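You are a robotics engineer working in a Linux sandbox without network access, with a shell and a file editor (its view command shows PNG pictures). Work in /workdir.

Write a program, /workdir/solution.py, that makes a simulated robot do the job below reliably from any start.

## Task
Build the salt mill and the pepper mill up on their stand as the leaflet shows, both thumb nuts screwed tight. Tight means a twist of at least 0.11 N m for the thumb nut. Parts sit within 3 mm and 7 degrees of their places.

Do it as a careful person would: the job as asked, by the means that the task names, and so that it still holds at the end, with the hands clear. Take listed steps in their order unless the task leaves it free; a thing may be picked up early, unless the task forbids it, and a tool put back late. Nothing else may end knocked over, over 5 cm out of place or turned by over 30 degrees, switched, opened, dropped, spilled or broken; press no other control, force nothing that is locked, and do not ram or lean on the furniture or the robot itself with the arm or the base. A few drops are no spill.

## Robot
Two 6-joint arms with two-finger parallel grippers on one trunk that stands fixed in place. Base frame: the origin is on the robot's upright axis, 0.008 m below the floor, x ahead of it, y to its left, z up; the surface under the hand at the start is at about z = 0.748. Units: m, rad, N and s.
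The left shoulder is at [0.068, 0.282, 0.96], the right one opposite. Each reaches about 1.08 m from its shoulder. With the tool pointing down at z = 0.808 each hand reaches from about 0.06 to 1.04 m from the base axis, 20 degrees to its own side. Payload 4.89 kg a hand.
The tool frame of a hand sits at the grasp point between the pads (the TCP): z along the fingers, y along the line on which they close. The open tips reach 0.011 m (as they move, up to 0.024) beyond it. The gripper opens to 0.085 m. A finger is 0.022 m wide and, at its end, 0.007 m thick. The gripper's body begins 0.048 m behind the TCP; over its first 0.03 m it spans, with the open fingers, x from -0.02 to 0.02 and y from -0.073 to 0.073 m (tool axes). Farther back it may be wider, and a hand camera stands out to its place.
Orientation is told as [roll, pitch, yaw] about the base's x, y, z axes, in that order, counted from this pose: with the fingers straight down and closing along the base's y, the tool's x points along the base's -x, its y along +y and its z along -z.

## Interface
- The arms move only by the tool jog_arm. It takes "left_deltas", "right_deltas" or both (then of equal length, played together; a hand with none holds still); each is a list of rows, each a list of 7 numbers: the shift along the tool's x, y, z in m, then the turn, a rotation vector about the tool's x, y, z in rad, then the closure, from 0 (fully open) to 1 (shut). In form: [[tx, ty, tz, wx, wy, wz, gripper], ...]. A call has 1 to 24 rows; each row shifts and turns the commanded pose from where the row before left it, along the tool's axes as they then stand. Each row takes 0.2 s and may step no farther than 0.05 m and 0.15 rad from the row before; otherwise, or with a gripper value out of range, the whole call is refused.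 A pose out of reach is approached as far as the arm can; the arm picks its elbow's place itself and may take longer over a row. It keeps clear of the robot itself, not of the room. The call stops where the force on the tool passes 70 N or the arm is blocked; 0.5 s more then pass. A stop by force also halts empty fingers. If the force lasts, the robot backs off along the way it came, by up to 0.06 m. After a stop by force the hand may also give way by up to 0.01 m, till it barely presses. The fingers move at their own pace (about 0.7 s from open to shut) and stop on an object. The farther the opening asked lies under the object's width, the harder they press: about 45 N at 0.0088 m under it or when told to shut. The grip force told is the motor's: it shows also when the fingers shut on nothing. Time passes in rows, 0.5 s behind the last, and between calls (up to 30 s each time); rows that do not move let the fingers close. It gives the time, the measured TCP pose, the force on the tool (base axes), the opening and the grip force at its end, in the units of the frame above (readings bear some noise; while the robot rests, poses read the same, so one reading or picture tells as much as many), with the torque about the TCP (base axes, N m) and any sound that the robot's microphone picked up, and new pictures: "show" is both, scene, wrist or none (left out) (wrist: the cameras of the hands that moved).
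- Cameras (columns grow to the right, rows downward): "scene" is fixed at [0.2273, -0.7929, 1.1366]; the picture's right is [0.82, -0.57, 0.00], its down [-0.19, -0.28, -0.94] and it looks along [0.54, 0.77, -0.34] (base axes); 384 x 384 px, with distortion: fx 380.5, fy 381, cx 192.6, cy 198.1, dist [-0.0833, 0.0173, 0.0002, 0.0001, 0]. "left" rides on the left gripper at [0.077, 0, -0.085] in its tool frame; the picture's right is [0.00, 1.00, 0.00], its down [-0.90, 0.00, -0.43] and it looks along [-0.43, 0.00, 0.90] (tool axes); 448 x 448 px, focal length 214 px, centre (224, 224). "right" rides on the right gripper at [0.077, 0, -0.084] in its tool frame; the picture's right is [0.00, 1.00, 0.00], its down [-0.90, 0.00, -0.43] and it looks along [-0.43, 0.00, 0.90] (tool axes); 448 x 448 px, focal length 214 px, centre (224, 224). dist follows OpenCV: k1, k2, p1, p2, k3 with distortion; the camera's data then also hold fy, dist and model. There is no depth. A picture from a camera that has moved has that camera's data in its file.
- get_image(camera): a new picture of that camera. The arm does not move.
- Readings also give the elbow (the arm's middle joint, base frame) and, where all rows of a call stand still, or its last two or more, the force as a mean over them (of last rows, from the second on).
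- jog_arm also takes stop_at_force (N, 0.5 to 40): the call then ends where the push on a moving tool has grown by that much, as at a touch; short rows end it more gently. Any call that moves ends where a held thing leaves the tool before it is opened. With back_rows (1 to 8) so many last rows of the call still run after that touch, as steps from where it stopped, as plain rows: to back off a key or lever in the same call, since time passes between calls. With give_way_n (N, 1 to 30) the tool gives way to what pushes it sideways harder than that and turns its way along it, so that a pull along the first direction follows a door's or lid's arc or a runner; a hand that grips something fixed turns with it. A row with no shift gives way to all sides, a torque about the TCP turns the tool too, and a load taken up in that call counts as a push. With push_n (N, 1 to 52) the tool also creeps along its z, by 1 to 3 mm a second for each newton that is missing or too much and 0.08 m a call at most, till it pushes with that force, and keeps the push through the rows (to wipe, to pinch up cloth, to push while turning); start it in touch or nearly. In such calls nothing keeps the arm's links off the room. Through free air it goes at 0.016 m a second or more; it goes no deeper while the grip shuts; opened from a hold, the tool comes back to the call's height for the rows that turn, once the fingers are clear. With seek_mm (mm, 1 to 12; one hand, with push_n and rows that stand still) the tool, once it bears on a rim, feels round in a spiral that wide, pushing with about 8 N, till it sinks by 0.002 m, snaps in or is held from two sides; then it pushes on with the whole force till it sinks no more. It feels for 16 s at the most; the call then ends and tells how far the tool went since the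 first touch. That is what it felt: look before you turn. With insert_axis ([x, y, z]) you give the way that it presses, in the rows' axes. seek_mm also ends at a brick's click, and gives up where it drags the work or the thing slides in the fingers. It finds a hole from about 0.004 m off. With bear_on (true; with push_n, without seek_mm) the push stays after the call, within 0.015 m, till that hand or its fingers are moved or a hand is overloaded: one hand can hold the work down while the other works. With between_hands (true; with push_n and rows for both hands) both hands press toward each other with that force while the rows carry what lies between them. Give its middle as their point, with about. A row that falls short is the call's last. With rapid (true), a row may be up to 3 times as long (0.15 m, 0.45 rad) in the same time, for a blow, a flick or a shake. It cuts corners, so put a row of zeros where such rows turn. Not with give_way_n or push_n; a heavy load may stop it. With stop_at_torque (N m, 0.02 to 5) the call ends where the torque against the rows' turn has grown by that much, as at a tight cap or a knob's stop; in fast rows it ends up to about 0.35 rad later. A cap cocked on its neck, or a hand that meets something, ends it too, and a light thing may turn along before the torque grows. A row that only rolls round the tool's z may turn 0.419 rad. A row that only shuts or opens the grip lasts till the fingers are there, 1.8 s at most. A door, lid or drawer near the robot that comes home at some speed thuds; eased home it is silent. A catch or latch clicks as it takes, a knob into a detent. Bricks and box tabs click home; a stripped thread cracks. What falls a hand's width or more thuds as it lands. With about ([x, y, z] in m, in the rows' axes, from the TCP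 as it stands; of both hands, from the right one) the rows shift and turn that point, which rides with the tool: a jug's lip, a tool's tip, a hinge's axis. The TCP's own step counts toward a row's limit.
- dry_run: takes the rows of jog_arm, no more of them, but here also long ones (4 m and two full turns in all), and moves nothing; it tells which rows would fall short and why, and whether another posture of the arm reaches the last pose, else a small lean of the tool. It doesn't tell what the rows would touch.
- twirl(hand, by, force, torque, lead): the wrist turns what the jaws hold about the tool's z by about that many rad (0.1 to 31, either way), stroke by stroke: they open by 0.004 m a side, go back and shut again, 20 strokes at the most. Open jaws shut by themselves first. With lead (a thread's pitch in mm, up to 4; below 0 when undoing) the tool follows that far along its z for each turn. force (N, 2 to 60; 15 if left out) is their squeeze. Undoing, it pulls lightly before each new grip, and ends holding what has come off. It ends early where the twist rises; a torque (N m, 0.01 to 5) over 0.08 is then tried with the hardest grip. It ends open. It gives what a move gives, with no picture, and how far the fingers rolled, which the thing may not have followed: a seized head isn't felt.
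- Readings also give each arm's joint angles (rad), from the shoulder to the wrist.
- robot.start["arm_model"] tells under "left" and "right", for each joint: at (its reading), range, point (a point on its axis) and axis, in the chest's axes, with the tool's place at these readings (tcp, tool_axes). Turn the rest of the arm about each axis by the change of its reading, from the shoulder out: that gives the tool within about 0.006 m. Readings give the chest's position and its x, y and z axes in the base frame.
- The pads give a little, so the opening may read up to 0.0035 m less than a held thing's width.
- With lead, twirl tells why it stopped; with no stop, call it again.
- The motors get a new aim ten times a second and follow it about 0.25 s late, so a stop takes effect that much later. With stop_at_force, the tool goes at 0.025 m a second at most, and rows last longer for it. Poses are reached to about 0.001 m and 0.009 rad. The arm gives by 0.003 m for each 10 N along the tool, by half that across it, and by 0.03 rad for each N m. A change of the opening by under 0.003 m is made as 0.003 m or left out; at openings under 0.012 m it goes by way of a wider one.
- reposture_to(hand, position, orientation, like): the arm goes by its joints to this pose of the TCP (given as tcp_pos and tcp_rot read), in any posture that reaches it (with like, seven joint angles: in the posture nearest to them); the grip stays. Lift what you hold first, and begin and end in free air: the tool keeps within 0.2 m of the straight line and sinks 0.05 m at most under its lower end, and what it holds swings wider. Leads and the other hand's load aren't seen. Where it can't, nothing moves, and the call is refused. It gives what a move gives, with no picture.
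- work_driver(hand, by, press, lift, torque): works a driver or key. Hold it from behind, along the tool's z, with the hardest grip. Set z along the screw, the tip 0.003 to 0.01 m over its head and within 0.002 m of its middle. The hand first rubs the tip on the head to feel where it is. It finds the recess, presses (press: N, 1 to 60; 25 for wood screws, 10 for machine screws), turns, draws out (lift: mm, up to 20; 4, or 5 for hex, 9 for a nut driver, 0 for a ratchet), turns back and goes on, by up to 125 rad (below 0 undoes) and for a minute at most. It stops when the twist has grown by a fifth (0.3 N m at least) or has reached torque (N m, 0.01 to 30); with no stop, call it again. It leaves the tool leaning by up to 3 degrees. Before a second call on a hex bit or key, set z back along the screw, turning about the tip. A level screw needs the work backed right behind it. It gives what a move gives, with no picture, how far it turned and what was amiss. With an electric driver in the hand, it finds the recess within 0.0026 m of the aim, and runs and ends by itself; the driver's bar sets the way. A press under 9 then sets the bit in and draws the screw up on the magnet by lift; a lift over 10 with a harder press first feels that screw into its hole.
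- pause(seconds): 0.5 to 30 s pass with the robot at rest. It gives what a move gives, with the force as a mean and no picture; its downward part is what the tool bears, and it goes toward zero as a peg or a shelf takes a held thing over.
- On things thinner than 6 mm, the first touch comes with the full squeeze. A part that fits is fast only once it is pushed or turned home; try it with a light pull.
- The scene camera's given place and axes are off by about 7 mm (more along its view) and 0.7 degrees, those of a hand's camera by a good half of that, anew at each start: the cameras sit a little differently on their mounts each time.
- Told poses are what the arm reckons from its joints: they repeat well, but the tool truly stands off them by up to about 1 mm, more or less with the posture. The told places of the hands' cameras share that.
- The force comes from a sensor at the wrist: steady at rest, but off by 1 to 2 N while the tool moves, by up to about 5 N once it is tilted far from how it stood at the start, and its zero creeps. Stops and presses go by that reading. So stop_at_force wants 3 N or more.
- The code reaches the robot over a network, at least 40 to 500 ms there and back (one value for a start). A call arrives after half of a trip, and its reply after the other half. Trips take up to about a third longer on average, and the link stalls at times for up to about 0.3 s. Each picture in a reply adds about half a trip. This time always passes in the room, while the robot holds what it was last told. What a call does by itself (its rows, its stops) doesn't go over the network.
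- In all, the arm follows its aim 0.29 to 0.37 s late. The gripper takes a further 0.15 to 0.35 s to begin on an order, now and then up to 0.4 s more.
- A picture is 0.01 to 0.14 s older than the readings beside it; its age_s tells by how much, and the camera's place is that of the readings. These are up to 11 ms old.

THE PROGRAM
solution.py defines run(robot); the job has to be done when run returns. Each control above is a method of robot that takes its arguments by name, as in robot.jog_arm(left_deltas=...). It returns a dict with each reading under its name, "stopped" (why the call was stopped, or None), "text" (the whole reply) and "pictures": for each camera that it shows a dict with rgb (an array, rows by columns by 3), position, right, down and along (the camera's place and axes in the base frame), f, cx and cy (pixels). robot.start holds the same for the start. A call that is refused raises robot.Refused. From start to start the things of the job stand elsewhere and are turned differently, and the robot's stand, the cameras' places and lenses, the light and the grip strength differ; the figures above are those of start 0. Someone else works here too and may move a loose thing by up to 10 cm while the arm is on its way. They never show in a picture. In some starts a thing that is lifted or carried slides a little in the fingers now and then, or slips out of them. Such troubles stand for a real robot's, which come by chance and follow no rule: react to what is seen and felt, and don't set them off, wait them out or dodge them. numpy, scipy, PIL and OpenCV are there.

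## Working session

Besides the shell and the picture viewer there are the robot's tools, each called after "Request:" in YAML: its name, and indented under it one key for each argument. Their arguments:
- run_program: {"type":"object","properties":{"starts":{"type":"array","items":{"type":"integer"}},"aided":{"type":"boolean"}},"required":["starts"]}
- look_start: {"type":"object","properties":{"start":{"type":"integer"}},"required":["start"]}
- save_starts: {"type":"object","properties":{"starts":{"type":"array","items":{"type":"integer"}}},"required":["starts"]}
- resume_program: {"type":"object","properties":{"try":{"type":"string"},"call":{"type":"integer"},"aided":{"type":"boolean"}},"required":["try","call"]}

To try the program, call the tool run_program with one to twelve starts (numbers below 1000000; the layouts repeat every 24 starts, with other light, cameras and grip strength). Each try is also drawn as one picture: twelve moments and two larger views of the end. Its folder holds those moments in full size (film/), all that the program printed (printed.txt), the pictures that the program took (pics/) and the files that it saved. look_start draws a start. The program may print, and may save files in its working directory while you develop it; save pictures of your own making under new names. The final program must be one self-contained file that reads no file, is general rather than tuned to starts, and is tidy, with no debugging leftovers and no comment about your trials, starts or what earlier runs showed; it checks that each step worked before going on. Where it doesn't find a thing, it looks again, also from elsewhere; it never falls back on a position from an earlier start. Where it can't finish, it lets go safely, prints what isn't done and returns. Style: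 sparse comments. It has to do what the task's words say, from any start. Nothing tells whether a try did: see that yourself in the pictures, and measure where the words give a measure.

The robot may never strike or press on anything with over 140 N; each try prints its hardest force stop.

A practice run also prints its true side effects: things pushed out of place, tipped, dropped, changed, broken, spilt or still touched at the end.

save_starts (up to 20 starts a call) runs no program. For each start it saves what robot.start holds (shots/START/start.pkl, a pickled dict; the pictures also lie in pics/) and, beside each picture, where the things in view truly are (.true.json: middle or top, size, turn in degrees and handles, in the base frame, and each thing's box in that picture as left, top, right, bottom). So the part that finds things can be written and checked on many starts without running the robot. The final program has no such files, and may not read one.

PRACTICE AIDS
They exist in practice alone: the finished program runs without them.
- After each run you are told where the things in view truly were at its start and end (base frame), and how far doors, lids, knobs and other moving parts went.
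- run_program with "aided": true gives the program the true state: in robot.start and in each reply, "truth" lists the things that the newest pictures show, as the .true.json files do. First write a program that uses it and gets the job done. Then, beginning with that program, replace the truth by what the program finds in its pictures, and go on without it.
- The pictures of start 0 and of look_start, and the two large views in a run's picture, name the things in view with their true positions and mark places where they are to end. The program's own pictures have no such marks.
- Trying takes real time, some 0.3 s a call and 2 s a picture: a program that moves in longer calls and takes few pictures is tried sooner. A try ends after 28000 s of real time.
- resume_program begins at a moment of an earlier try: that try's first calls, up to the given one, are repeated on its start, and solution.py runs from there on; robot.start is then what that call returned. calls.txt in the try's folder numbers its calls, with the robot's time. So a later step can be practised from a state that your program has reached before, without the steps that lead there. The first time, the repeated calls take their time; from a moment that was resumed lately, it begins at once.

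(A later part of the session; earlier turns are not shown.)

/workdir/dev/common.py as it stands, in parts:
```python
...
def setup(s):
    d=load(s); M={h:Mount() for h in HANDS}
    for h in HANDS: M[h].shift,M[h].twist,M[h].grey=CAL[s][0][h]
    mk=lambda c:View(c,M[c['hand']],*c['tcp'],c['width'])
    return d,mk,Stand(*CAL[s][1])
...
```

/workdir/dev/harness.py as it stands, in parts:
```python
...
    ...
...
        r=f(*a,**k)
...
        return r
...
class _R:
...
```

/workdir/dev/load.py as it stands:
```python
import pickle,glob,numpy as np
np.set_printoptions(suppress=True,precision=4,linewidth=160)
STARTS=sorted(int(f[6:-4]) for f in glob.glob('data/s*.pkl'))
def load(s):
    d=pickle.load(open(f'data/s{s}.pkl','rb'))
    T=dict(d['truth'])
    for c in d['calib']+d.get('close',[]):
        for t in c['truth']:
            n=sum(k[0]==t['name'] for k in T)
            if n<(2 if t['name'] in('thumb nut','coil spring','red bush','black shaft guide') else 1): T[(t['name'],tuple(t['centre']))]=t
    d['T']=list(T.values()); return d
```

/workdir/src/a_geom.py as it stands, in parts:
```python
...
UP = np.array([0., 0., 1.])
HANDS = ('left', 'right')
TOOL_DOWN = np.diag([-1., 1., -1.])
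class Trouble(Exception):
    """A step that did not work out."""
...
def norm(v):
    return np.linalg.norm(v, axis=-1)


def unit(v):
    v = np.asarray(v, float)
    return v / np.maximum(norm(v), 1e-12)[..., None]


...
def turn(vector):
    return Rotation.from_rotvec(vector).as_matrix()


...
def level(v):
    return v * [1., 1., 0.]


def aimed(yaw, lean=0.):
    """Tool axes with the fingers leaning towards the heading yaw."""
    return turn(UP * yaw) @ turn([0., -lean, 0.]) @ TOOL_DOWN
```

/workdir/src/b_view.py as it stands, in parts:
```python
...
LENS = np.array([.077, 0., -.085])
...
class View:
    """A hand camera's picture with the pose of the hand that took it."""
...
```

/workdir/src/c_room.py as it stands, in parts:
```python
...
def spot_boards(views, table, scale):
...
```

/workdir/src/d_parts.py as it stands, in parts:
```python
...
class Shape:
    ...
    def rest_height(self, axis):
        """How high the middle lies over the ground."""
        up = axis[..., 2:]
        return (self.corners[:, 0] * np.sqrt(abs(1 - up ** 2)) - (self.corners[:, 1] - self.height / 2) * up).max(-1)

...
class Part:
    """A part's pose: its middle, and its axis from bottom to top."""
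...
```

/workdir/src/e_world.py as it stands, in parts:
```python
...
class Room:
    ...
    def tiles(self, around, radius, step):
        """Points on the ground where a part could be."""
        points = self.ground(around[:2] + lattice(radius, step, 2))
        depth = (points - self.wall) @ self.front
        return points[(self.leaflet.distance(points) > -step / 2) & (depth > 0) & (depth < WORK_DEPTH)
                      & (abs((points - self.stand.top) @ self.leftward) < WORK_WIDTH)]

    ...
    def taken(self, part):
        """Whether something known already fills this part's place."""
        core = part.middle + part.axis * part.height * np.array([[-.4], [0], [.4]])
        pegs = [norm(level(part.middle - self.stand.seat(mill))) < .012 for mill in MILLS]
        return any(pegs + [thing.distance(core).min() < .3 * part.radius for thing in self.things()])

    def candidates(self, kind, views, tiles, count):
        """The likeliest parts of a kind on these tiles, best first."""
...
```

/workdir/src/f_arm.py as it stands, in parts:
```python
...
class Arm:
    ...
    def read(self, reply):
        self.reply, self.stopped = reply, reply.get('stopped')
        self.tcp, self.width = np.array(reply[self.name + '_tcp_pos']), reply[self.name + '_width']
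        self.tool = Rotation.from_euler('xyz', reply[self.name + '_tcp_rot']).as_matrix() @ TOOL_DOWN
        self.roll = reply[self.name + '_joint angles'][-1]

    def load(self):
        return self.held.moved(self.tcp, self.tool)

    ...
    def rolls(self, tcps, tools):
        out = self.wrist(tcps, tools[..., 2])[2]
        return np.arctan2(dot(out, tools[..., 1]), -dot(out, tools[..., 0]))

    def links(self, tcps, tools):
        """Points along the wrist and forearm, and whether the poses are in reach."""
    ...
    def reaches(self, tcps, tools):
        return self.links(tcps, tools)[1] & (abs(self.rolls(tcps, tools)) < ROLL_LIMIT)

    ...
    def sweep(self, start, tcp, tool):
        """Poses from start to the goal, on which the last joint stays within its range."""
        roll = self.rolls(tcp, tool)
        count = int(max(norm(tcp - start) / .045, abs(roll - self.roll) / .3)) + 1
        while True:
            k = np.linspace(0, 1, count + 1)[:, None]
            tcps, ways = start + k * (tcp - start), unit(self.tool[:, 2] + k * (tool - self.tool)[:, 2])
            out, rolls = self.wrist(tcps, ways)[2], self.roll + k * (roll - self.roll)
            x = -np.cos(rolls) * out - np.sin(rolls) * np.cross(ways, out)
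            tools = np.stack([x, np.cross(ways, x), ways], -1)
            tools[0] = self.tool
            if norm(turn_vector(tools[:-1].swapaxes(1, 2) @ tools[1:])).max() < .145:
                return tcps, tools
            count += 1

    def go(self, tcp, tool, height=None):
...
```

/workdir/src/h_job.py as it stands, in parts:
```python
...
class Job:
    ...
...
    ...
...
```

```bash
        start, end = (p if height is None else np.r_[p[:2], max(p[2], height)] for p in (self.tcp, tcp))
        tcps, tools = self.sweep(start, end, tool)
        back = tools[:-1].swapaxes(1, 2)
        over = np.c_[(back @ np.diff(tcps, axis=0)[..., None])[..., 0], turn_vector(back @ tools[1:])]
        self.jog([*straight((start - self.tcp) @ self.tool), *over, np.zeros(6), *straight((tcp - end) @ tool)])

    def travel(self, room, tcp, tool):
        """Moves to the pose on the lowest way that keeps clear of everything."""
        ways = []
        for height in np.arange(min(self.tcp[2], tcp[2]), max(room.table + .45, tcp[2] + .02), .015):
            tcps, tools = self.sweep(*(np.r_[p[:2], max(p[2], height)] for p in (self.tcp, tcp)), tool)
            gap = self.gap(room, tcps, tools).min() - .01 * (not self.links(tcps, tools)[1].all())
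            ways.append((gap, height))
            if gap > .016:
                break
        gap, height = max(ways)
        if gap < 0:
            raise Trouble('there is no clear way for the arm')
        self.go(tcp, tool, height)

    def shift(self, by, pace=.045, **options):
        self.jog(straight(by @ self.tool, pace) or np.zeros((1, 6)), **options)

    def trim(self, tcp, tool, about=np.zeros(3)):
        """Takes out what is left of the error, as it counts at the point about (tool axes)."""
        for _ in range(3):
            twist = turn_vector(self.tool.T @ tool)
            twist *= abs(twist) > .011
            error = (tcp + tool @ about - self.tcp) @ self.tool - turn(twist) @ about
            row = np.r_[np.round(error / GRAIN) * GRAIN, twist].clip(-.028, .028)
            if not row.any():
                return
            self.jog([row, np.zeros(6)])

    def lower(self, height, pace, force=4):
        """Goes down to this height; tells how far above it a touch came."""
        if self.tcp[2] > height:
            self.shift(UP * (height - self.tcp[2]), pace, stop_at_force=force)
        return self.tcp[2] - height


def straight(by, pace=.045):
    count = int(np.ceil(norm(by) / pace - 1e-3))
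    return [np.r_[by / count, 0, 0, 0]] * count + [np.zeros(6)] if count else []


E
cat > src/g_plan.py <<'E'
# ---------------------------------------------------------------- grasps

# Width, stretch of the side to hold, lowest point for the fingers (all mm), and leans of the hand to fit it.
HOLDS = dict(shaft=(5.8, 100, 131, 95, (0, .2, .4)), ring=(36, 5, 18.5, 4.6, (.62,)),
             spring=(10.5, 2, 20, 2, (.45, .55)), bush=(16.2, .5, 10.5, -6, (.4, .5, .62)),
             body=(45.5, 74, 84, 60, (0, .2, .4)), guide=(35.8, 6, 14, 6.3, (0, .2, .4)),
             head=(46.6, 5, 21, 2, (0, .2, .4)), nut=(21.7, 3, 13.5, 2.5, (0,)))
REVERSIBLE = ('spring', 'bush')
TILT_LIMIT = 1.02
LEANS = np.array([0, .2, .35, .5, .6, .7, .8, .95, 1.2, 1.4, 1.7, 2, 2.2, 2.4, 2.55])
SETTLES_FROM = dict(shaft=0, ring=.3, spring=0, bush=.5, body=0, guide=.3, head=.2, nut=.25)


class Grasp:
    """A hand's pose on a part; lean is the angle between the fingers and the part's downward axis."""

    def __init__(self, arm, part, tcp, tool, lean, spread, merit):
        self.arm, self.tcp, self.tool, self.lean, self.spread, self.merit = arm, tcp, tool, lean, spread, merit
        self.width = HOLDS[part.kind][0] * MM * part.scale
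        self.held = part.moved(-tcp @ tool, tool.T)


def hold_places(part, lean, floor):
    """Places of the finger tips (along the part, across it) and how well the pads hold there."""
    _, low, high, _ = np.array(HOLDS[part.kind][:4]) * MM * part.scale
    up, aside = np.mgrid[low - .014:high:.0012, -.009:.0091:.003].reshape(2, -1)
    side = np.linspace(low, high, 21) - up[:, None]
    x = aside[:, None] * np.cos(lean) - side * np.sin(lean)
    z = aside[:, None] * np.sin(lean) + side * np.cos(lean)
    depth = np.minimum(.011 - abs(x), np.minimum(z + .0005, .036 - z))
    contact = np.clip(depth / .003, 0, 1).mean(1) * (high - low)
    keep = (contact > .002) & (depth.max(1) > .0032) & (up - .011 * abs(np.sin(lean)) >= floor)
    return up[keep], aside[keep], np.log(contact[keep] / .01) + 50 * depth.max(1)[keep] - 25 * abs(aside[keep])


def grasps(room, arms, part, leans, floor=-1., centred=False):
    """The best clear grasps on the part for each arm and lean, best first."""
    width, found = HOLDS[part.kind][0] * MM * part.scale, []
    frames = part.axes.T @ turn(UP * YAWS[:, None])
    for lean in leans:
        tools = frames @ aimed(0, lean)
        usable = np.flatnonzero((tools[:, 2, 2] < -np.cos(TILT_LIMIT)) & (abs(tools[:, 2, 1]) < .2))
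        up, aside, hold = hold_places(part, lean, floor)
        i, k = (a.ravel() for a in np.meshgrid(usable, np.flatnonzero((abs(aside) < 1e-6) | (not centred))))
        if not len(i):
            continue
        tools = tools[i]
        tcps = (part.foot + up[k, None] * part.axis + aside[k, None] * frames[i, :, 0]
                - tip_reach(width) * tools[..., 2])
        for spread in (width + .016, width + .008):
            tips = carried(finger_points(width, spread), tcps, tools)
            fingers = np.minimum(room.distance(tips, [part]), room.distance(tips, [part], False) - .001).min(1)
            merit = (hold[k] + 250 * np.minimum(fingers, .003) + 30 * (spread - width)
                     + 2 * (-tools[:, 2, 2] - 1) - abs(tools[:, 2, 1]))
            for arm in arms:
                clear = np.flatnonzero((fingers > .0012) & arm.reaches(tcps, tools) & arm.reaches(tcps + UP * .07, tools))
                if not len(clear):
                    continue
                gap = arm.body_gap(room.distance, tcps[clear], tools[clear], spread)
                total = (merit[clear] + 20 * np.minimum(gap, .015)
                         - .05 * abs(arm.rolls(tcps[clear], tools[clear]) - arm.roll)
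                         - .6 * norm(level(arm.tcp - part.middle)))
                total[gap < .002] = -np.inf
                for j in np.argsort(-total)[:3]:
                    if gap[j] >= .002:
                        found.append(Grasp(arm, part, tcps[clear[j]], tools[clear[j]], lean, spread, total[j]))
    return sorted(found, key=lambda grasp: -grasp.merit)


def setting(room, arm, held, width, middle, tools, rise, ignore=()):
    """The best of these ways to turn the hand for setting what it holds down at middle, or None."""
    tcps = middle - tools @ held.middle
    gap = np.minimum(arm.body_gap(lambda points: room.distance(points, ignore), tcps, tools, width + .012),
                     room.distance(carried(finger_points(width, width + .012), tcps, tools), ignore, False).min(1))
    usable = (gap > .002) & arm.reaches(tcps, tools) & arm.reaches(tcps + UP * rise, tools)
    merit = np.where(usable, 40 * np.minimum(gap, .025) - .1 * abs(arm.rolls(tcps, tools) - arm.roll), -np.inf)
    return (tcps[merit.argmax()], tools[merit.argmax()]) if usable.any() else None


def mill_setting(room, arm, held, width, mill, yaws=YAWS):
    home = room.home(held.kind, mill)
    tools = turn(UP * yaws[:, None]) @ swing(TOOL_DOWN @ held.axis, UP) @ TOOL_DOWN
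    return setting(room, arm, held, width, home.middle, tools, entry_height(room, home, mill) + .02, room.mills[mill])


def entry_height(room, home, mill):
    """How far above its home a part meets the peg or the shaft."""
    top = PEG_TOP - SEAT if home.kind == 'shaft' else SHAPES['shaft'].height
    return room.stand.seat(mill)[2] + top * room.scale - home.foot[2]


def free_spots(room, arms, ignore=()):
    """Roomy places on the table that both hands reach, best first."""
    spots = room.tiles(room.stand.top, .3, .02)
    spots = spots[(spots[:, 2] == room.table) & ((spots - room.wall) @ room.front < WORK_DEPTH - .1)]
    slabs = np.min([slab.distance(spots) for slab in room.boards + [room.stand]], 0)
    space = np.minimum(room.distance(spots + UP * .01, ignore, False), slabs + .01)
    far = np.max([norm(level(spots - arm.shoulder)) for arm in arms], 0)
    merit = np.minimum(space, .1) - np.maximum(far - .78, 0) - .05 * far
    return spots[[i for i in np.argsort(-merit) if space[i] > .045][:60:3]]


def table_setting(room, arm, held, width, spots):
    """How to set the held part on the table, upright if that can be, else lying: pose and merit."""
    lean = np.arctan2(-held.axis[0], -held.axis[2])
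    slack = SETTLES_FROM[held.kind]
    tilts = [(share * min(slack, abs(lean)), -share * slack) for share in ((0, .5, 1) if slack else (0,))]
    tilts += [(np.pi / 2 + extra, -5 - extra) for extra in (0, .15)] * int(abs(lean) > 1.8)
    for tilt, merit in tilts:
        slant = lean - np.sign(lean) * tilt
        tools = turn(UP * YAWS[:, None]) @ aimed(0, slant)
        rest = held.shape.rest_height(tools[0] @ held.axis) * held.scale
        fall = max(0, .0015 - rest - ((finger_points(width, width) - held.middle) @ tools[0, 2]).min())
        for spot in spots if abs(slant) < TILT_LIMIT and fall < .0005 + .008 * slack else ():
            pose = setting(room, arm, held, width, spot + UP * (rest + fall), tools, .05)
            if pose:
                return pose, merit - 150 * fall - .8 * slant ** 2
    return None, -np.inf


E
cat > src/h_job.py <<'E'
# ---------------------------------------------------------------- the job

SURE, LIKELY = .88, .5
TORQUE, LEAD = .18, 1.
PECKS = [(0, 0), (1, 0), (-1, 0), (0, 1), (0, -1), (2, 0), (-2, 0), (1, 1), (-1, -1), (1, -1), (-1, 1), (0, 2), (0, -2)]


class Job:
    def __init__(self, robot):
        self.robot, self.arms = robot, [Arm(robot, name) for name in HANDS]
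        self.room, self.active, self.done = None, None, []

    # looking

    def use(self, arm):
        for other in self.arms:
            if other is not arm and norm(other.tcp - other.rest) > .02:
                other.travel(self.room, other.rest, aimed(0))
        self.active = arm
        return arm

    def look(self, point, distance, leans, earlier=()):
        """A picture of the point from a side that the earlier pictures don't have, or None."""
        tools = np.vstack([turn(UP * YAWS[:, None]) @ aimed(0, lean) for lean in leans])
        sight, options = unit([-.25, 0, 1]), []
        for arm in self.arms:
            for extra in (0, .025, .05, .09, .14):
                tcps = point - tools @ (LENS + sight * (distance + extra))
                merit = (-12 * extra - .12 * abs(arm.rolls(tcps, tools) - arm.roll) - 1.2 * (arm is not self.active)
                         - np.repeat(abs(np.array(leans) - leans[0]), len(YAWS)))
                for view in earlier:
                    merit -= 3 * np.maximum(.9 - norm(tools @ sight - unit(point - view.place)), 0) ** 2 / .9
                line = point - (tools @ sight)[:, None] * np.linspace(.05, distance, 6)[:, None]
                target = [part for part in self.room.things() if norm(level(part.middle - point)) < .01]
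                merit -= 2 * (self.room.distance(line, target, False).min(1) < .01)
                merit[~arm.reaches(tcps, tools) | (arm.gap(self.room, tcps, tools) < .02)] = -np.inf
                options.append((merit.max(), arm, tcps[merit.argmax()], tools[merit.argmax()]))
        merit, arm, tcp, tool = max(options, key=lambda option: option[0])
        if merit == -np.inf:
            return None
        self.use(arm).closure = 0
        arm.travel(self.room, tcp, tool)
        return arm.picture()

    def scan(self, tiles, views):
        """Adds pictures until each of the tiles shows in three of them."""
        def counts():
            return sum(v.shows(v.project(tiles)) & (norm(tiles - v.place) < .5) for v in views) + 0 * tiles[:, 0]

        tries = np.zeros(len(tiles))
        for _ in range(24):
            wanting = np.flatnonzero((counts() < 3) & (tries < 3))
            if not len(wanting):
                break
            first = tiles[wanting[norm(tiles[wanting] - (self.active or self.arms[0]).tcp).argmin()]]
            group = wanting[norm(tiles[wanting] - first) < .2]
            point = tiles[group].mean(0)
            tries[group] += 1
            view = self.look(point, .3, (0, -.25, .25, .5), best_views(views, point, 3))
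            views += [view] * bool(view)
        return views

    def first_look(self):
        views = []
        for arm in self.arms:
            arm.go(np.r_[arm.tcp[:2], max(arm.tcp[2], 1.04)], arm.tool)
        for arm in self.arms:
            arm.go(arm.rest, aimed(0))
        for arm in self.arms:
            for x, y, lean in ((.55, .3, 0), (.68, .42, .05), (.7, .3, .35), (.7, .12, .4), (.69, .2, .1),
                               (.69, .03, .1), (.56, .08, .05)):
                arm.go(np.array([x, y * arm.side, 1.04]), aimed(0, lean))
                views.append(arm.picture())
            arm.go(arm.rest, aimed(0))
            align_to_fingers([view for view in views if view.mount is arm.mount])
        return views

    def survey(self):
        views = self.first_look()
        stand = spot_stand(views, TABLE_GUESS + STAND_TOP, 1.05)
        if stand is None:
            raise Trouble('the stand was not found')
        calibrate(views, stand, (12, 10, 8, 6, 4, 3))
        self.room = Room(views, stand)
        self.scan(self.room.tiles(stand.top, .55, .04), views)
        calibrate(views, stand, (4, 3, 2, 2))
        room = self.room = Room(views, stand)
        room.boards = spot_boards(views, room.table, room.scale)
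        tiles = room.tiles(stand.top, WORK_WIDTH, .04)
        doubtful = []
        for kind in ('ring', 'body', 'head', 'guide', 'bush', 'shaft', 'nut', 'spring'):
            for part in room.candidates(kind, views, tiles, 5):
                if part.rating < SURE or not self.enrol(part):
                    doubtful.append(part)
        for part in sorted(doubtful, key=lambda part: -part.rating - 10 * part.radius):
            if self.enrol(part):
                self.inspect(part)
        for part in room.loose:
            for board in room.boards:
                if part.kind == 'shaft' and board.distance(part.foot) < .01:
                    part.yaw = board.yaw
                    room.pins += [Slab(part.foot + UP * .01 + heading(board.yaw) * aside * room.scale, 0, (.005, .005))
                                  for aside in (-.066, 0, .066)]

    def enrol(self, part):
        known = [thing for thing in self.room.things() if thing.kind == part.kind]
        fits = len(known) < 2 and not self.room.taken(part)
        self.room.loose += [part] * fits
        return fits

    def inspect(self, part):
        """Looks closely at a loose part; returns it as it is now, or None if it isn't there."""
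        room, views, seen = self.room, [], part
        for count in range(1, 5):
            view = self.look(seen.middle, .15 + part.height / 2, (.4, .2, .6, 0, -.3), views)
            if view is None:
                break
            views.append(view)
            if count > 1:
                found = examine(part.kind, views, seen.middle, room)
                seen = found if found.rating > LIKELY else part
                if found.rating < .3 or found.rating > .98 and found.upright and (part.kind != 'nut' or count > 2):
                    break
        room.loose.remove(part)
        if seen is part or not self.enrol(seen):
            return None
        if norm(seen.middle - part.middle) < .005:
            seen.yaw = part.yaw
        return seen

    def seek(self, kind, spot):
        """Looks for a missing part in ever wider circles."""
        views = []
        for radius in (.14, .32, 1.2):
            tiles = self.room.tiles(spot, radius, .04)
            for part in self.room.candidates(kind, self.scan(tiles, views), tiles, 4):
                if part.rating > .35 and self.enrol(part):
                    part = self.inspect(part)
                    if part:
                        return part
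        raise Trouble(f'a {kind} was not found')

    def find(self, kind, mill):
        """The part for this mill, freshly measured."""
        room, fresh = self.room, None
        for _ in range(6):
            parts = [part for part in room.loose if part.kind == kind]
            if len(parts) < 2 - MILLS.index(mill):
                fresh = self.seek(kind, room.stand.top)
                continue
            if len(TINTS[kind]) > 1:
                part = max(parts, key=lambda part: part.tint[0] - part.tint[2])
            else:
                part = fresh or min(parts, key=lambda part: norm(part.middle - self.active.tcp))
            if part is fresh:
                return part
            fresh = self.inspect(part) or self.seek(kind, part.middle)
        raise Trouble(f'the {kind} could not be told from the other one')

    # handling

    def pick(self, part, grasp):
        room, arm = self.room, self.use(grasp.arm)
        top = part.hull()[:, 2].max() - (grasp.tcp[2] + finger_points(0, 0) @ grasp.tool[2]).min()
        hover = grasp.tcp + UP * (top + .02)
        arm.closure = 1 - grasp.spread / FULL_OPEN
        arm.travel(room, hover, grasp.tool)
        arm.trim(hover, grasp.tool)
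        if arm.lower(grasp.tcp[2], .02, 5) > .002:
            arm.shift(hover - arm.tcp)
            raise Trouble(f'the fingers met something on their way to the {part.kind}')
        arm.trim(grasp.tcp, grasp.tool)
        arm.open_to(0)
        if abs(arm.width - grasp.width + .0005) > .003:
            arm.open_to(grasp.spread)
            arm.shift(hover - arm.tcp)
            raise Trouble(f'the fingers did not close on the {part.kind}')
        held = part.moved(-arm.tcp @ arm.tool, arm.tool.T)
        arm.held = Part(part.kind, held.middle * [1, 0, 1], held.axis * [1, 0, 1], part.scale)
        arm.held.tint = part.tint
        room.loose.remove(part)
        arm.gripped = arm.picture()
        arm.shift(UP * .025, .012)

    def let_go(self, arm, rise):
        arm.held = None
        arm.open_to(arm.width + .012)
        arm.shift(UP * rise, .03)

    def put_down(self, arm):
        room, held = self.room, arm.held
        pose, _ = table_setting(room, arm, held, arm.width, free_spots(room, self.arms))
        if pose is None:
            raise Trouble(f'there is no place to set the {held.kind} down')
        tcp, tool = pose
        arm.travel(room, tcp + UP * .02, tool)
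        arm.trim(tcp + UP * .006, tool)
        arm.lower(tcp[2] - .003, GRAIN, 3)
        part = arm.load()
        part.tint = held.tint
        room.loose.append(part)
        self.let_go(arm, .05)

    def restand(self, part):
        """Stands a part upright where both hands can get at it."""
        room, options = self.room, []
        spots = free_spots(room, self.arms, [part])
        ends = (1, -1) if part.kind in REVERSIBLE else (1,)
        room.loose.remove(part)
        for twin in (Part(part.kind, part.middle, part.axis * end, part.scale) for end in ends):
            room.loose.append(twin)
            found = grasps(room, self.arms, twin, np.r_[LEANS, -LEANS[1:]])
            room.loose.remove(twin)
            for grasp in found:
                if not options or grasp.merit > max(option[0] for option in options):
                    merit = table_setting(room, grasp.arm, grasp.held, grasp.width, spots[:4])[1]
                    options.append((grasp.merit + merit, twin, grasp))
        room.loose.append(part)
        merit, twin, grasp = max(options + [(-np.inf, None, None)], key=lambda option: option[0])
        if merit == -np.inf:
            raise Trouble(f'no hand can get at the {part.kind}')
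        part.axis = twin.axis
        self.pick(part, grasp)
        self.put_down(grasp.arm)

    def yaws(self, part, grasp):
        """The turns of the hand at which the part fits."""
        if part.yaw is None:
            return YAWS
        turned = np.arctan2(-grasp.tool[0, 1], grasp.tool[1, 1]) + self.room.stand.yaw - part.yaw
        return turned + np.arange(4) * np.pi / 2

    def direct_grasp(self, part, mill):
        floor, leans = HOLDS[part.kind][3:]
        for grasp in grasps(self.room, self.arms, part, leans, floor * MM * part.scale, part.kind == 'nut'):
            if mill_setting(self.room, grasp.arm, grasp.held, grasp.width, mill, self.yaws(part, grasp)):
                return grasp
        return None

    def insert(self, arm, mill, yaws):
        room, kind = self.room, arm.held.kind
        home = room.home(kind, mill)
        entry = entry_height(room, home, mill)
        pose = mill_setting(room, arm, arm.held, arm.width, mill, yaws)
        if pose is None:
            raise Trouble(f'the {mill} mill is out of reach')
        tcp, tool = pose
        arm.travel(room, tcp + UP * (entry + .018), tool)
        arm.trim(tcp + UP * (entry + .005), tool, arm.held.foot)
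        self.check_hold(arm, mill)
        goal = tcp[2] + (.0055 * room.scale if kind == 'nut' else 0)
        for peck in PECKS:
            aside = GRAIN * (peck[0] * np.cross(tool[:, 1], UP) + peck[1] * tool[:, 1])
            arm.trim(np.r_[(tcp + aside)[:2], arm.tcp[2]], tool, arm.held.foot)
            for height, pace in ((tcp[2] + entry - .005, .002), (goal + .007, .02), (goal - .004, .002)):
                if arm.lower(height, pace) > .001 and arm.stopped:
                    break
            if arm.tcp[2] - goal < .002:
                return entry
            arm.shift(UP * .003)
        arm.shift(UP * (tcp[2] + entry + .018 - arm.tcp[2]), .01)
        raise Trouble(f'the {kind} did not go on')

    def check_hold(self, arm, mill):
        arm.picture()

    def tighten(self, arm):
        arm.held = None
        for _ in range(7):
            arm.read(self.robot.twirl(hand=arm.name, by=20, force=15, torque=TORQUE, lead=LEAD))
            if 'torque' in (arm.stopped or ''):
                return
        raise Trouble('the nut did not come tight')

    def fit(self, kind, mill):
        """One go at a part; tells whether it is now in its place."""
        room, part = self.room, self.find(kind, mill)
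        grasp = self.direct_grasp(part, mill) if part.upright else None
        if grasp is None:
            self.restand(part)
            return False
        arm = grasp.arm
        self.pick(part, grasp)
        entry = self.insert(arm, mill, self.yaws(part, grasp))
        if kind == 'nut':
            self.tighten(arm)
        room.mills[mill].append(room.home(kind, mill))
        top = max(part.hull()[:, 2].max() for part in room.mills[mill])
        self.let_go(arm, top + .018 - (arm.tcp[2] + finger_points(0, 0) @ arm.tool[2]).min())
        return True

    def recover(self, trouble):
        arm = self.active
        if arm.held and not isinstance(trouble, Slipped):
            try:
                self.put_down(arm)
            except Slipped:
                pass
        if arm.held:
            part = arm.load()
            part.middle[2], part.tint, arm.held = self.room.table + part.height / 2, arm.held.tint, None
            self.room.loose.append(part)

    def build(self):
        self.survey()
        for kind in ORDER:
            for mill in MILLS:
                for _ in range(9):
                    try:
                        if self.fit(kind, mill):
                            break
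                    except Trouble as trouble:
                        print(f'{mill} {kind}: {trouble}')
                        self.recover(trouble)
                else:
                    raise Trouble(f'the {kind} of the {mill} mill could not be fitted')
                self.done.append((kind, mill))


def run(robot):
    job = Job(robot)
    try:
        job.build()
    except (Trouble, robot.Refused) as trouble:
        print('Stopped:', trouble)
    job.use(None)
    missing = [f'{mill} {kind}' for kind in ORDER for mill in MILLS if (kind, mill) not in job.done]
    print('Not done: ' + ', '.join(missing) if missing else 'Both mills are built and their nuts are tight.')
E
python3 - <<'E'
s=open('/workdir/src/d_parts.py').read()
s=s.replace("""self.shape.height * scale

    @property""","""self.shape.height * scale
        self.yaw, self.tint, self.rating = None, np.zeros(3), 0.

    @property""",1)
open('/workdir/src/d_parts.py','w').write(s)
E
cat > dev/harness.py <<'E'


# ---- dev harness
import pickle,time,traceback,builtins
np.set_printoptions(suppress=True,precision=1,linewidth=200)
_LOG=[];_REC=[];_J=[None];_T=[0]
def _say(*a):
    _LOG.append(f'{_T[0]:.0f} '+' '.join(map(str,a))); open('log.txt','a').write(_LOG[-1]+'\n')
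def print(*a):
    builtins.print(f'{_T[0]:.0f}',*a); _say('PRINT',*a)
def _d(p): return None if p is None else f'{p.kind}{p.middle*1e3} tilt{np.degrees(np.arccos(p.axis[2].clip(-1,1))):.0f} r{p.rating:.2f} b{p.tint[0]:.2f}'
def _pv(v):
    if not hasattr(v,'_p'): v._p=dict(png=cv2.imencode('.png',v.rgb)[1],f=v.f,cx=v.middle[0]+.5,cy=v.middle[1]+.5,position=v.told_place,right=v.told_axes[:,0],down=v.told_axes[:,1],along=v.told_axes[:,2],mount=v.mount.__dict__,tcp=v.tcp,tool=v.tool,width=v.width,truth=getattr(v,'truth',None),t=getattr(v,'t',0))
    return v._p
def _pp(p): return None if p is None else (p.kind,p.middle.copy(),p.axis.copy(),p.scale,p.rating,p.tint,p.yaw)
def _room(r): return dict(stand=(r.stand.top.copy(),r.stand.yaw,r.scale),table=r.table,leaflet=(r.leaflet.top,r.leaflet.yaw),wall=r.wall,front=r.front,boards=[(b.top.copy(),b.yaw,b.half,b.scale) for b in r.boards],pins=[(b.top,b.yaw,b.half,b.scale) for b in r.pins],loose=[_pp(p) for p in r.loose],mills={m:[_pp(p) for p in r.mills[m]] for m in MILLS})
def _tr(p,views):
    T=[t for v in views[::-1] for t in (getattr(v,'truth',None) or []) if p.kind in t['name'].split() and (p.kind!='shaft' or 'burr' in t['name'])]
    if not T: return ''
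    t=min(T,key=lambda t:norm(t['centre']-p.middle)); return f"| {t['name'][:5]} err{(p.middle-t['centre'])*1e3} tilt{t['tilt']}"
def _wrap(owner,name,after=None,before=None):
    f=globals()[name] if owner is None else getattr(owner,name)
    def g(*a,**k):
        if before: before(*a,**k)
        r=f(*a,**k)
        if after: after(r,*a,**k)
        return r
    if owner is None: globals()[name]=g
    else: setattr(owner,name,g)
_V=[]
def _pic(v,arm): v.truth=arm.robot.last.get('truth'); v.t=_T[0]; _V.append(v); del _V[:-8]
_wrap(Arm,'picture',_pic)
def _ex(p,kind,views,spot,room,*a,**k):
    if not a: _REC.append(('examine',kind,[_pv(v) for v in views],spot.copy(),_room(room),_pp(p))); _say('  examine',len(views),_d(p),_tr(p,views))
_wrap(None,'examine',_ex)
def _cand(r,room,kind,views,tiles,count): _REC.append(('candidates',kind,[_pv(v) for v in views],tiles,_room(room))); _say('  cand',kind,len(views),[(tuple(int(x) for x in p.middle[:2]*1e3),round(float(p.rating),2)) for p in r])
_wrap(Room,'candidates',_cand)
_wrap(Job,'survey',lambda r,j:_say('survey',j.room.stand.top*1e3,round(np.degrees(j.room.stand.yaw),1),round(j.room.scale,3),len(j.room.boards),len(j.room.loose)))
def _fit(j,k,m): _say('FIT',k,m,'call',j.robot.n); _REC.append(('fit',k,m,j.robot.n,_room(j.room),[a.mount.__dict__ for a in j.arms],list(j.done)))
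_wrap(Job,'fit',before=_fit)
_wrap(Job,'pick',lambda r,j,p,g:_say('  gripped w',round((g.arm.width-g.width)*1e3,1)),lambda j,p,g:_say('  pick',g.arm.name,'lean',g.lean,'tilt',round(np.arccos(-g.tool[2,2].clip(-1,1)),2),'merit',round(g.merit,2),'held',g.held.middle*1e3))
_wrap(Job,'put_down',before=lambda j,a:_say('  put_down'))
def _hold(j,a,m,*x): _V.clear(); j._h=a.held; j._g=a.gripped
def _held(r,j,a,m,*x): _REC.append(('hold',_pp(j._h),[_pv(v) for v in [j._g]+_V],m,_room(j.room))); _say('  hold',_d(a.load()),_tr(a.load(),_V[-1:]))
_wrap(Job,'check_hold',_held,_hold)
def _low(r,a,h,*x):
    if a.stopped: _say('    touch',round(r*1e3,1),'' if not a.held else (a.load().foot-min((_J[0].room.home(a.held.kind,m).foot for m in MILLS),key=lambda f:norm(level(f-a.load().foot))))*1e3)
_wrap(Arm,'lower',_low)
_wrap(Job,'insert',lambda r,j,a,m,*x:_say('  seated',(a.load().foot-j.room.home(a.held.kind,m).foot)*1e3,a.reply[a.name+'_wrist_force']))
_wrap(Job,'__init__',lambda r,j,rb:_J.__setitem__(0,j))
class _R:
    def __init__(s,r): s.r=r; s.start=r.start; s.Refused=r.Refused; s.n=0; s.truth={}
    def __getattr__(s,n):
        def f(**k):
            s.n+=1; r=s.last=getattr(s.r,n)(**k); _T[0]=r.get('time',_T[0])
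            if n=='twirl': _say('  twirl',r.get('fingers rolled'),r['stopped'],r[k['hand']+'_tcp_pos'])
            elif r.get('stopped') and 'as was asked' not in r['stopped']: _say('  STOP',s.n,r['stopped'])
            return r
        return f
_run=run
def run(robot):
    r=_R(robot)
    try: _run(r)
    except Exception: print(traceback.format_exc()[-900:])
    _say('cpu',round(time.process_time()))
    pickle.dump(_REC,open('rec.pkl','wb'))
E
cat > dev/mk.sh <<'E'
#!/bin/bash
cat src/*.py "$@" > solution.py; python3 -c "import solution"
E
dev/mk.sh dev/harness.py; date
```

```text
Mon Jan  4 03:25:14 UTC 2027
```

Request:
run_program:
  starts: [22]
  aided: true

```text
start 22: the simulator could not run this start; take another
```

```bash
cd /workdir; cut -c1-170 $(ls -d runs/*_start22 | tail -1)/log.txt | head -150
```

```text
cut: runs/014_start22/log.txt: No such file or directory
```

```bash
cd /workdir && ls -laR runs/014_start22 | head -30; tail -5 runs/014_start22/*.txt; free -m; ps aux --sort=-%cpu | head -5 | cut -c1-160
```

```text
runs/014_start22:
total 92
drwxr-xr-x  4 agent agent  4096 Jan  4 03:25 .
drwxr-xr-x 26 agent agent  4096 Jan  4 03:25 ..
drwxr-xr-x  2 agent agent  4096 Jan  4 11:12 .link
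drwxr-xr-x  2 agent agent  4096 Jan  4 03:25 pics
-rw-r--r--  1 agent agent     0 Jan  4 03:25 printed.txt
-rw-r--r--  1 agent agent 74564 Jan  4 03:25 solution.py

runs/014_start22/.link:
total 24
drwxr-xr-x 2 agent agent 4096 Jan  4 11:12 .
drwxr-xr-x 4 agent agent 4096 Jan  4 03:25 ..
-rw-r--r-- 1 agent agent 5454 Jan  1  1970 answer0
-rw-r--r-- 1 agent agent    4 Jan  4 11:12 end
-rw-r--r-- 1 agent agent    5 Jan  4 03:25 pid
-rw-r--r-- 1 agent agent    0 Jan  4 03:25 up

runs/014_start22/pics:
total 764
drwxr-xr-x 2 agent agent   4096 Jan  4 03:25 .
drwxr-xr-x 4 agent agent   4096 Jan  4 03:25 ..
-rw-r--r-- 1 agent agent    194 Jan  1  1970 000_left.json
-rw-r--r-- 1 agent agent 233582 Jan  1  1970 000_left.png
-rw-r--r-- 1 agent agent    197 Jan  1  1970 000_right.json
-rw-r--r-- 1 agent agent 310584 Jan  1  1970 000_right.png
-rw-r--r-- 1 agent agent    277 Jan  1  1970 000_scene.json
-rw-r--r-- 1 agent agent 208990 Jan  1  1970 000_scene.png
               total        used        free      shared  buff/cache   available
Mem:            3984         366        3433          13         407        3618
Swap:              0           0           0
USER       PID %CPU %MEM    VSZ   RSS TTY      STAT START   TIME COMMAND
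root       681  0.6  0.0      0     0 ?        I    02:26   3:36 [kdamond.0]
root         1  0.2  0.3  65048 13092 ?        S<Ll 02:26   1:04 /process_api --firecracker-init --addr 0.0.0.0:2024 --max-ws-buffer-size 32768 --block-local-co
root        15  0.0  0.0      0     0 ?        I    02:26   0:13 [rcu_preempt]
```

```bash
cd /workdir && export OMP_NUM_THREADS=1 && cat > dev/q.py <<'E'
exec(open('dev/common.py').read())
class R: pass
for s in range(24):
    R.start=pickle.load(open(f'shots/{s}/start.pkl','rb'))
    if s==0: print(R.start['arm_model']['left'])
    for h in HANDS:
        a=Arm(R,h)
        if abs(a.rolls(a.tcp,a.tool)-a.roll)>.02 or s==22: print(s,h,a.tcp,R.start[h+'_tcp_rot'],R.start[h+'_joint angles'],a.rolls(a.tcp,a.tool))
E
timeout 60 python3 dev/q.py | cut -c1-900 | head -20
```

```text
{'at': [-0.05655, -0.01868, 0.0, 1.95128, 1.93417, 1.57149, -0.05777], 'range': [[-2.96706, 2.96706], [-1.65806, 1.95477], [0.0, 0.0], [0.03491, 2.86234], [-1.15192, 4.76475], [-2.96706, 2.96706], [-3.05433, 3.05433]], 'point': [[0.06, 0.42, 0.0], [0.0678, 0.2822, 0.0], [0.0678, 0.2822, 0.0], [0.0525, 0.4126, 0.4249], [0.4185, 0.4333, 0.2862], [0.4257, 0.3065, 0.2862], [0.5257, 0.3122, 0.1863]], 'axis': [[0.0, 0.0, -1.0], [-0.0566, 0.9984, 0.0], [0.0, 0.0, 0.0], [-0.0566, 0.9984, 0.0], [0.0566, -0.9984, 0.0], [0.9984, 0.0566, 0.0017], [-0.0016, -0.0008, 1.0]], 'slides': [False, False, False, False, False, False, False], 'tcp': [0.5259, 0.3124, 0.0443], 'tool_axes': [[-1.0, 0.0011, -0.0016], [0.0011, 1.0, 0.0008], [0.0016, 0.0008, -1.0]]}
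0 left [0.53 0.31 1.  ] [0.0, -0.001, -0.002] [-0.056, -0.019, 0.0, 1.951, 1.934, 1.571, -0.058] 0.05930777269606843
1 left [0.6  0.45 1.03] [0.0, 0.0, 0.0] [-0.3, 0.115, 0.0, 1.751, 1.864, 1.571, -0.302] 0.30071509939053426
2 left [0.52 0.21 1.02] [0.0, 0.0, 0.0] [0.161, 0.033, 0.0, 1.847, 1.88, 1.571, 0.161] -0.16084115069725832
3 left [0.67 0.42 1.07] [0.0, 0.0, 0.0] [-0.227, 0.262, 0.0, 1.466, 1.728, 1.571, -0.227] 0.22682181938941864
4 left [0.63 0.33 1.07] [0.0, 0.0, 0.0] [-0.07, 0.18, 0.0, 1.56, 1.742, 1.571, -0.07] 0.06953108761430508
5 left [0.59 0.37 1.09] [0.0, 0.0, 0.0] [-0.168, 0.072, 0.0, 1.635, 1.705, 1.571, -0.168] 0.167362999839415
6 left [0.58 0.3  1.02] [0.0, 0.002, 0.0] [-0.03, 0.098, 0.0, 1.794, 1.89, 1.571, -0.03] 0.02833165922392232
7 left [0.59 0.38 1.07] [0.0, 0.0, 0.0] [-0.169, 0.073, 0.0, 1.682, 1.758, 1.571, -0.169] 0.16921271445406222
8 left [0.66 0.26 1.01] [0.0, 0.0, 0.0] [0.038, 0.304, 0.0, 1.553, 1.855, 1.571, 0.038] -0.038495128190583705
9 left [0.55 0.38 1.02] [0.0, 0.0, 0.0] [-0.197, 0.009, 0.0, 1.874, 1.885, 1.571, -0.195] 0.1968892489427147
10 left [0.66 0.38 1.03] [0.0, 0.0, 0.0] [-0.161, 0.251, 0.0, 1.566, 1.817, 1.571, -0.161] 0.16040147663518017
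11 left [0.56 0.31 1.09] [0.0, 0.002, 0.0] [-0.045, 0.009, 0.0, 1.705, 1.712, 1.571, -0.047] 0.046065426644332545
12 left [0.68 0.31 1.  ] [0.0, -0.002, 0.0] [-0.038, 0.333, 0.0, 1.541, 1.874, 1.571, -0.04] 0.0389916487460054
13 left [0.43 0.56 1.07] [0.0, -0.002, 0.002] [-0.707, -0.284, 0.0, 2.007, 1.724, 1.571, -0.705] 0.7045669702189749
14 left [0.53 0.36 1.03] [0.0, 0.0, -0.002] [-0.159, -0.052, 0.0, 1.922, 1.869, 1.571, -0.161] 0.16028122440849094
15 left [0.58 0.53 1.03] [0.0, 0.0, 0.0] [-0.454, 0.099, 0.0, 1.766, 1.864, 1.571, -0.454] 0.45303091328983885
16 left [0.56 0.33 1.05] [-0.002, 0.0, 0.0] [-0.08, 0.024, 0.0, 1.775, 1.798, 1.569, -0.08] 0.0802028149757785
17 left [0.58 0.24 1.02] [0.0, 0.0, 0.0] [0.089, 0.134, 0.0, 1.735, 1.868, 1.571, 0.089] -0.08860276291416687
18 left [0.59 0.37 1.07] [0.0, 0.0, 0.001] [-0.15, 0.082, 0.0, 1.676, 1.758, 1.571, -0.148] 0.14891466413154425
```

```bash
cd /workdir && export OMP_NUM_THREADS=1 && cat > dev/ed.py <<'E'
def sub(f,a,b,n=1):
    import glob
    f=glob.glob(f'/workdir/src/{f}_*.py')[0] if len(f)==1 else f
    s=open(f).read(); assert a in s,('missing',a[:60]); open(f,'w').write(s.replace(a,b) if n==0 else s.replace(a,b,n))
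def span(f,a,z,b):
    import glob
    f=glob.glob(f'/workdir/src/{f}_*.py')[0] if len(f)==1 else f
    s=open(f).read(); i=s.index(a); j=s.index(z,i+1) if z else len(s); open(f,'w').write(s[:i]+b+s[j:])
E
PYTHONPATH=dev python3 - <<'E'
from ed import *
sub('f',"self.roll = reply[","self.roll = -self.side * reply[")
span('f',"        count = int(max(norm(tcp - start)","            k = np.lin","""        least = int(max(norm(tcp - start) / .045, abs(roll - self.roll) / .3)) + 1
        for count in range(least, least + 60):
""")
sub('f',"                return tcps, tools\n            count += 1\n","                return tcps, tools\n        raise Trouble('the arm is not in the posture that its moves are planned for')\n")
sub('dev/harness.py',"            s.n+=1; r=","            s.cpu=time.process_time()\n            if time.time()-s.t0>_LIMIT: raise TimeoutError('wall')\n            s.n+=1; r=")
sub('dev/harness.py',"s.truth={}","s.t0=time.time(); s.cpu=time.process_time()")
sub('dev/harness.py',"_run=run\n","""_run=run; _LIMIT=2700
def _watch(r):
    import os,sys,threading
    while True:
        threading.Event().wait(5)
        if time.process_time()-r.cpu>150 or time.time()-r.t0>_LIMIT+400:
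            for f in sys._current_frames().values(): _say('WATCHDOG',''.join(traceback.format_stack(f))[-900:])
            os._exit(1)
""")
sub('dev/harness.py',"    r=_R(robot)\n","    r=_R(robot)\n    import threading; threading.Thread(target=_watch,args=(r,),daemon=True).start()\n")
E
cat > dev/mock.py <<'E'
exec(open('dev/common.py').read())
class Mock:
    class Refused(Exception): pass
    def __init__(s,start):
        s.start=start; s.p={h:np.array(start[h+'_tcp_pos']) for h in HANDS}; s.R={h:aimed(0) for h in HANDS}; s.w={h:.0853 for h in HANDS}; s.t=0; s.hold=0
    def jog_arm(s,**k):
        h='left' if 'left_deltas' in k else 'right'; a=job.arms[HANDS.index(h)]; rows=k[h+'_deltas']; assert 0<len(rows)<=24
        for r in rows:
            assert norm(np.array(r[:3]))<=.05 and norm(np.array(r[3:6]))<=.15 and 0<=r[6]<=1,r
            s.p[h]=s.p[h]+s.R[h]@r[:3]; s.R[h]=s.R[h]@turn(r[3:6]); s.t+=max(.2,norm(np.array(r[:3]))/.025*('stop_at_force' in k))
            if not a.reaches(s.p[h][None],s.R[h][None])[0]: s.bad=getattr(s,'bad',0)+1
        s.w[h]=.0853*(1-r[6]) if r[6]<1 else s.hold; s.t+=.9
        return {h+'_tcp_pos':s.p[h],h+'_tcp_rot':Rotation.from_matrix(s.R[h]@TOOL_DOWN).as_euler('xyz'),h+'_width':s.w[h],h+'_joint angles':[-a.side*a.rolls(s.p[h],s.R[h])],'stopped':None}
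def pic(a):
    ax=a.tool@np.array([[0,1,0],[-.9,0,-.43],[-.43,0,.9]]).T
    return View(dict(rgb=np.zeros((448,448,3),np.uint8),f=213.5,cx=224,cy=224,position=a.tcp+a.tool@LENS,right=ax[:,0],down=ax[:,1],along=ax[:,2]),a.mount,a.tcp,a.tool,a.width)
Arm.picture=pic
_ex=examine; _pick=Job.pick
def pick(j,p,g): j.robot.hold=g.width; out.append(f"{p.kind[:3]}{'' if p.upright else round(np.degrees(np.arccos(p.axis[2])))}{g.arm.name[0].upper()}{g.lean:g}"); _pick(j,p,g)
Job.pick=pick; Job.tighten=lambda j,a:None; Job.survey=lambda j:None; Job.check_hold=lambda *a:None
def fake(kind,views,spot,room,*a):
    p=min([p for p in room.loose if p.kind==kind],key=lambda p:norm(p.middle-spot)); q=Part(kind,p.middle,p.axis,p.scale); q.tint=p.tint; q.rating=1
    if p.rating==0:
        q.axis=UP if q.axis[2]>.8 else unit(level(q.axis)); q.middle[2]=room.table+q.shape.rest_height(q.axis)*q.scale
    return q
for s in map(int,sys.argv[1:]):
    f=f'data/room{s}.pk'; examine=_ex
    if not os.path.exists(f):
        d,mk,st=setup(s); V=[mk(c) for c in d['survey']]; room=Room(V,st); room.boards=spot_boards(V,room.table,room.scale)
        for k in ('ring','body','head','guide','bush','shaft','nut','spring'): room.loose+=[p for p in room.candidates(k,V,room.tiles(st.top,.66,.04),5) if not room.taken(p)][:2]
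        pickle.dump((room,{k:v for k,v in d['start'].items() if k!='pictures'}),open(f,'wb'))
    room,start=pickle.load(open(f,'rb')); job=Job(Mock(start)); job.room=room; job.active=job.arms[0]; out=[]; t0=time.time()
    for p in room.loose:
        if p.kind=='shaft': p.yaw=.3
        if p.kind=='nut' and s in(15,22): p.axis=-UP
    n=len(job.scan(room.tiles(room.stand.top,.55,.04),[]))
    try: job.build()
    except Trouble as e: print('FAIL',e)
    print(s,n,round(job.robot.t),round(time.time()-t0),getattr(job.robot,'bad',0),' '.join(out),flush=True)
E
timeout 500 python3 dev/mock.py 22 0 1 3 9 10 2>&1 | uniq -c | tail -30 & timeout 500 python3 dev/mock.py 11 12 15 16 19 21 2>&1 | uniq -c | tail -30; wait
```

```text
      9 salt shaft: a shaft was not found
      1 FAIL the shaft of the salt mill could not be fitted
      1 11 24 1247 27 0 
      9 salt shaft: a shaft was not found
      1 FAIL the shaft of the salt mill could not be fitted
      1 12 24 1253 28 0 
      9 salt shaft: a shaft was not found
      1 FAIL the shaft of the salt mill could not be fitted
      1 15 24 1288 28 30 
      9 salt shaft: a shaft was not found
      1 FAIL the shaft of the salt mill could not be fitted
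      1 16 24 1280 29 8 
      9 salt shaft: a shaft was not found
      1 FAIL the shaft of the salt mill could not be fitted
      1 19 24 1260 28 12 
      9 salt shaft: a shaft was not found
      1 FAIL the shaft of the salt mill could not be fitted
      1 21 21 959 24 0 
      9 salt shaft: a shaft was not found
      1 FAIL the shaft of the salt mill could not be fitted
      1 22 23 1230 29 70 
      9 salt shaft: a shaft was not found
      1 FAIL the shaft of the salt mill could not be fitted
      1 0 24 1235 29 0 
      9 salt shaft: a shaft was not found
      1 FAIL the shaft of the salt mill could not be fitted
      1 1 24 1362 31 6 
      9 salt shaft: a shaft was not found
      1 FAIL the shaft of the salt mill could not be fitted
      1 3 24 1200 29 6 
      9 salt shaft: a shaft was not found
      1 FAIL the shaft of the salt mill could not be fitted
      1 9 24 1170 29 0 
      9 salt shaft: a shaft was not found
      1 FAIL the shaft of the salt mill could not be fitted
      1 10 24 1376 29 7 
```

```bash
cd /workdir && export OMP_NUM_THREADS=1 && PYTHONPATH=dev python3 - <<'E'
from ed import *
sub('dev/mock.py',"    try: job.build()","    examine=fake\n    try: job.build()")
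sub('dev/mock.py',"s.bad=getattr(s,'bad',0)+1","\n                e=a.links(s.p[h][None],s.R[h][None])[0][0,3]-a.shoulder; s.bad=getattr(s,'bad',set())|{(round(float(norm(e)),2),round(float(a.rolls(s.p[h],s.R[h])))//3)}")
E
timeout 500 python3 dev/mock.py 22 0 1 3 9 10 2>&1 | uniq -c | tail -30 & timeout 500 python3 dev/mock.py 11 12 15 16 19 21 2>&1 | uniq -c | tail -30; wait
```

```text
      1 11 24 773 16 {(0.81, -1), (0.8, 0), (0.81, 0), (0.8, -1)} shaL0 shaR0 rinR0.62 rinR0.62 sprR0.45 sprR0.45 busL0.4 busR0.4 bod90L2.4 bod90L0.7 bodL0 bod90L-0.95 bodL0 guiR0 gui43L-0.35 guiL0 heaL0 heaL0 nutL0 nutR0
      1 12 24 681 15 {(0.8, 0), (0.81, 0), (0.82, 0)} shaL0 shaR0 rinR0.62 rinR0.62 sprR0.45 sprR0.45 busR0.4 busL0.4 bodL0.2 bodR0 gui43R0.35 guiR0 guiL0 heaR0 heaR0 nutL0 nutR0 nutR0
      9 pepper shaft: no hand can get at the shaft
      1 FAIL the shaft of the pepper mill could not be fitted
      1 15 24 169 6 0 shaL0
      9 pepper spring: no hand can get at the spring
      1 FAIL the spring of the pepper mill could not be fitted
      1 16 24 393 16 {(0.8, -1), (0.81, -1)} shaL0 shaR0 rinR0.62 rinR0.62 spr6R0 sprR0.45
      9 salt shaft: no hand can get at the shaft
      1 FAIL the shaft of the salt mill could not be fitted
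      1 19 24 210 5 0 
      1 FAIL the body of the salt mill could not be fitted
      1 21 21 683 15 0 shaL0 shaL0.2 rinL0.62 rinL0.62 sprL0.45 sprL0.45 bus90L-0.95 busL0.4 busL0.4 bod90L2 bod90L2 bod90L2 bod90L2 bod90L2 bod90L2 bod90L2 bod90L2 bod90L2
      9 salt shaft: no hand can get at the shaft
      1 FAIL the shaft of the salt mill could not be fitted
      1 22 23 207 5 0 
      1 0 24 679 19 {(0.82, -1), (0.81, -1), (0.82, 0), (0.8, 0), (0.81, 0), (0.8, -1), (0.84, -1)} shaR0.2 shaR0 rinR0.62 rinR0.62 sprR0.45 sprR0.45 busR0.4 busR0.4 bodR0 bodR0 guiR0 guiR0 hea26R-0.2 heaR0 heaR0 nutR0 nutR0 nutL0 nutR0
      9 salt spring: no hand can get at the spring
      1 FAIL the spring of the salt mill could not be fitted
      1 1 24 387 12 0 shaL0 shaL0.2 rinL0.62 rinL0.62
      1 3 24 867 18 {(0.83, 0), (0.82, 0), (0.81, -1), (0.82, -1), (0.8, 0), (0.81, 0), (0.8, -1)} shaL0 shaR0 rinR0.62 rinR0.62 spr82R-0.8 sprR0.45 sprR0.45 busR0.4 busR0.4 bod90L2 bod90L0.8 bodL0 bodR0.2 gui31R0 guiR0 guiL0 hea20R0 heaR0 heaR0 nutR0 nut170R-2.4 nut90R0.7 nutR0
      1 9 24 725 19 {(0.83, 0), (0.82, 1), (0.8, 0), (0.81, 0), (0.82, 0), (0.8, 1), (0.81, 1)} shaL0 shaR0.2 rinR0.62 rinR0.62 sprR0.45 spr6L-0.2 sprL0.45 busL0.4 busL0.4 bodL0.2 bodR0.4 guiL0 gui36R-0.2 guiR0 heaR0 hea20R0 heaR0 nutR0 nutL0
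      1 10 24 726 17 {(0.81, -1), (0.81, 0), (0.8, 0), (0.8, -1)} shaL0 shaR0 rinR0.62 rinR0.62 sprR0.45 sprR0.45 busR0.4 busR0.4 bod90L-2 bod90L0.8 bodL0 bodL0 guiL0 guiL0 heaR0 hea16R0 heaR0 nutR0 nut37R0.5 nutR0
```

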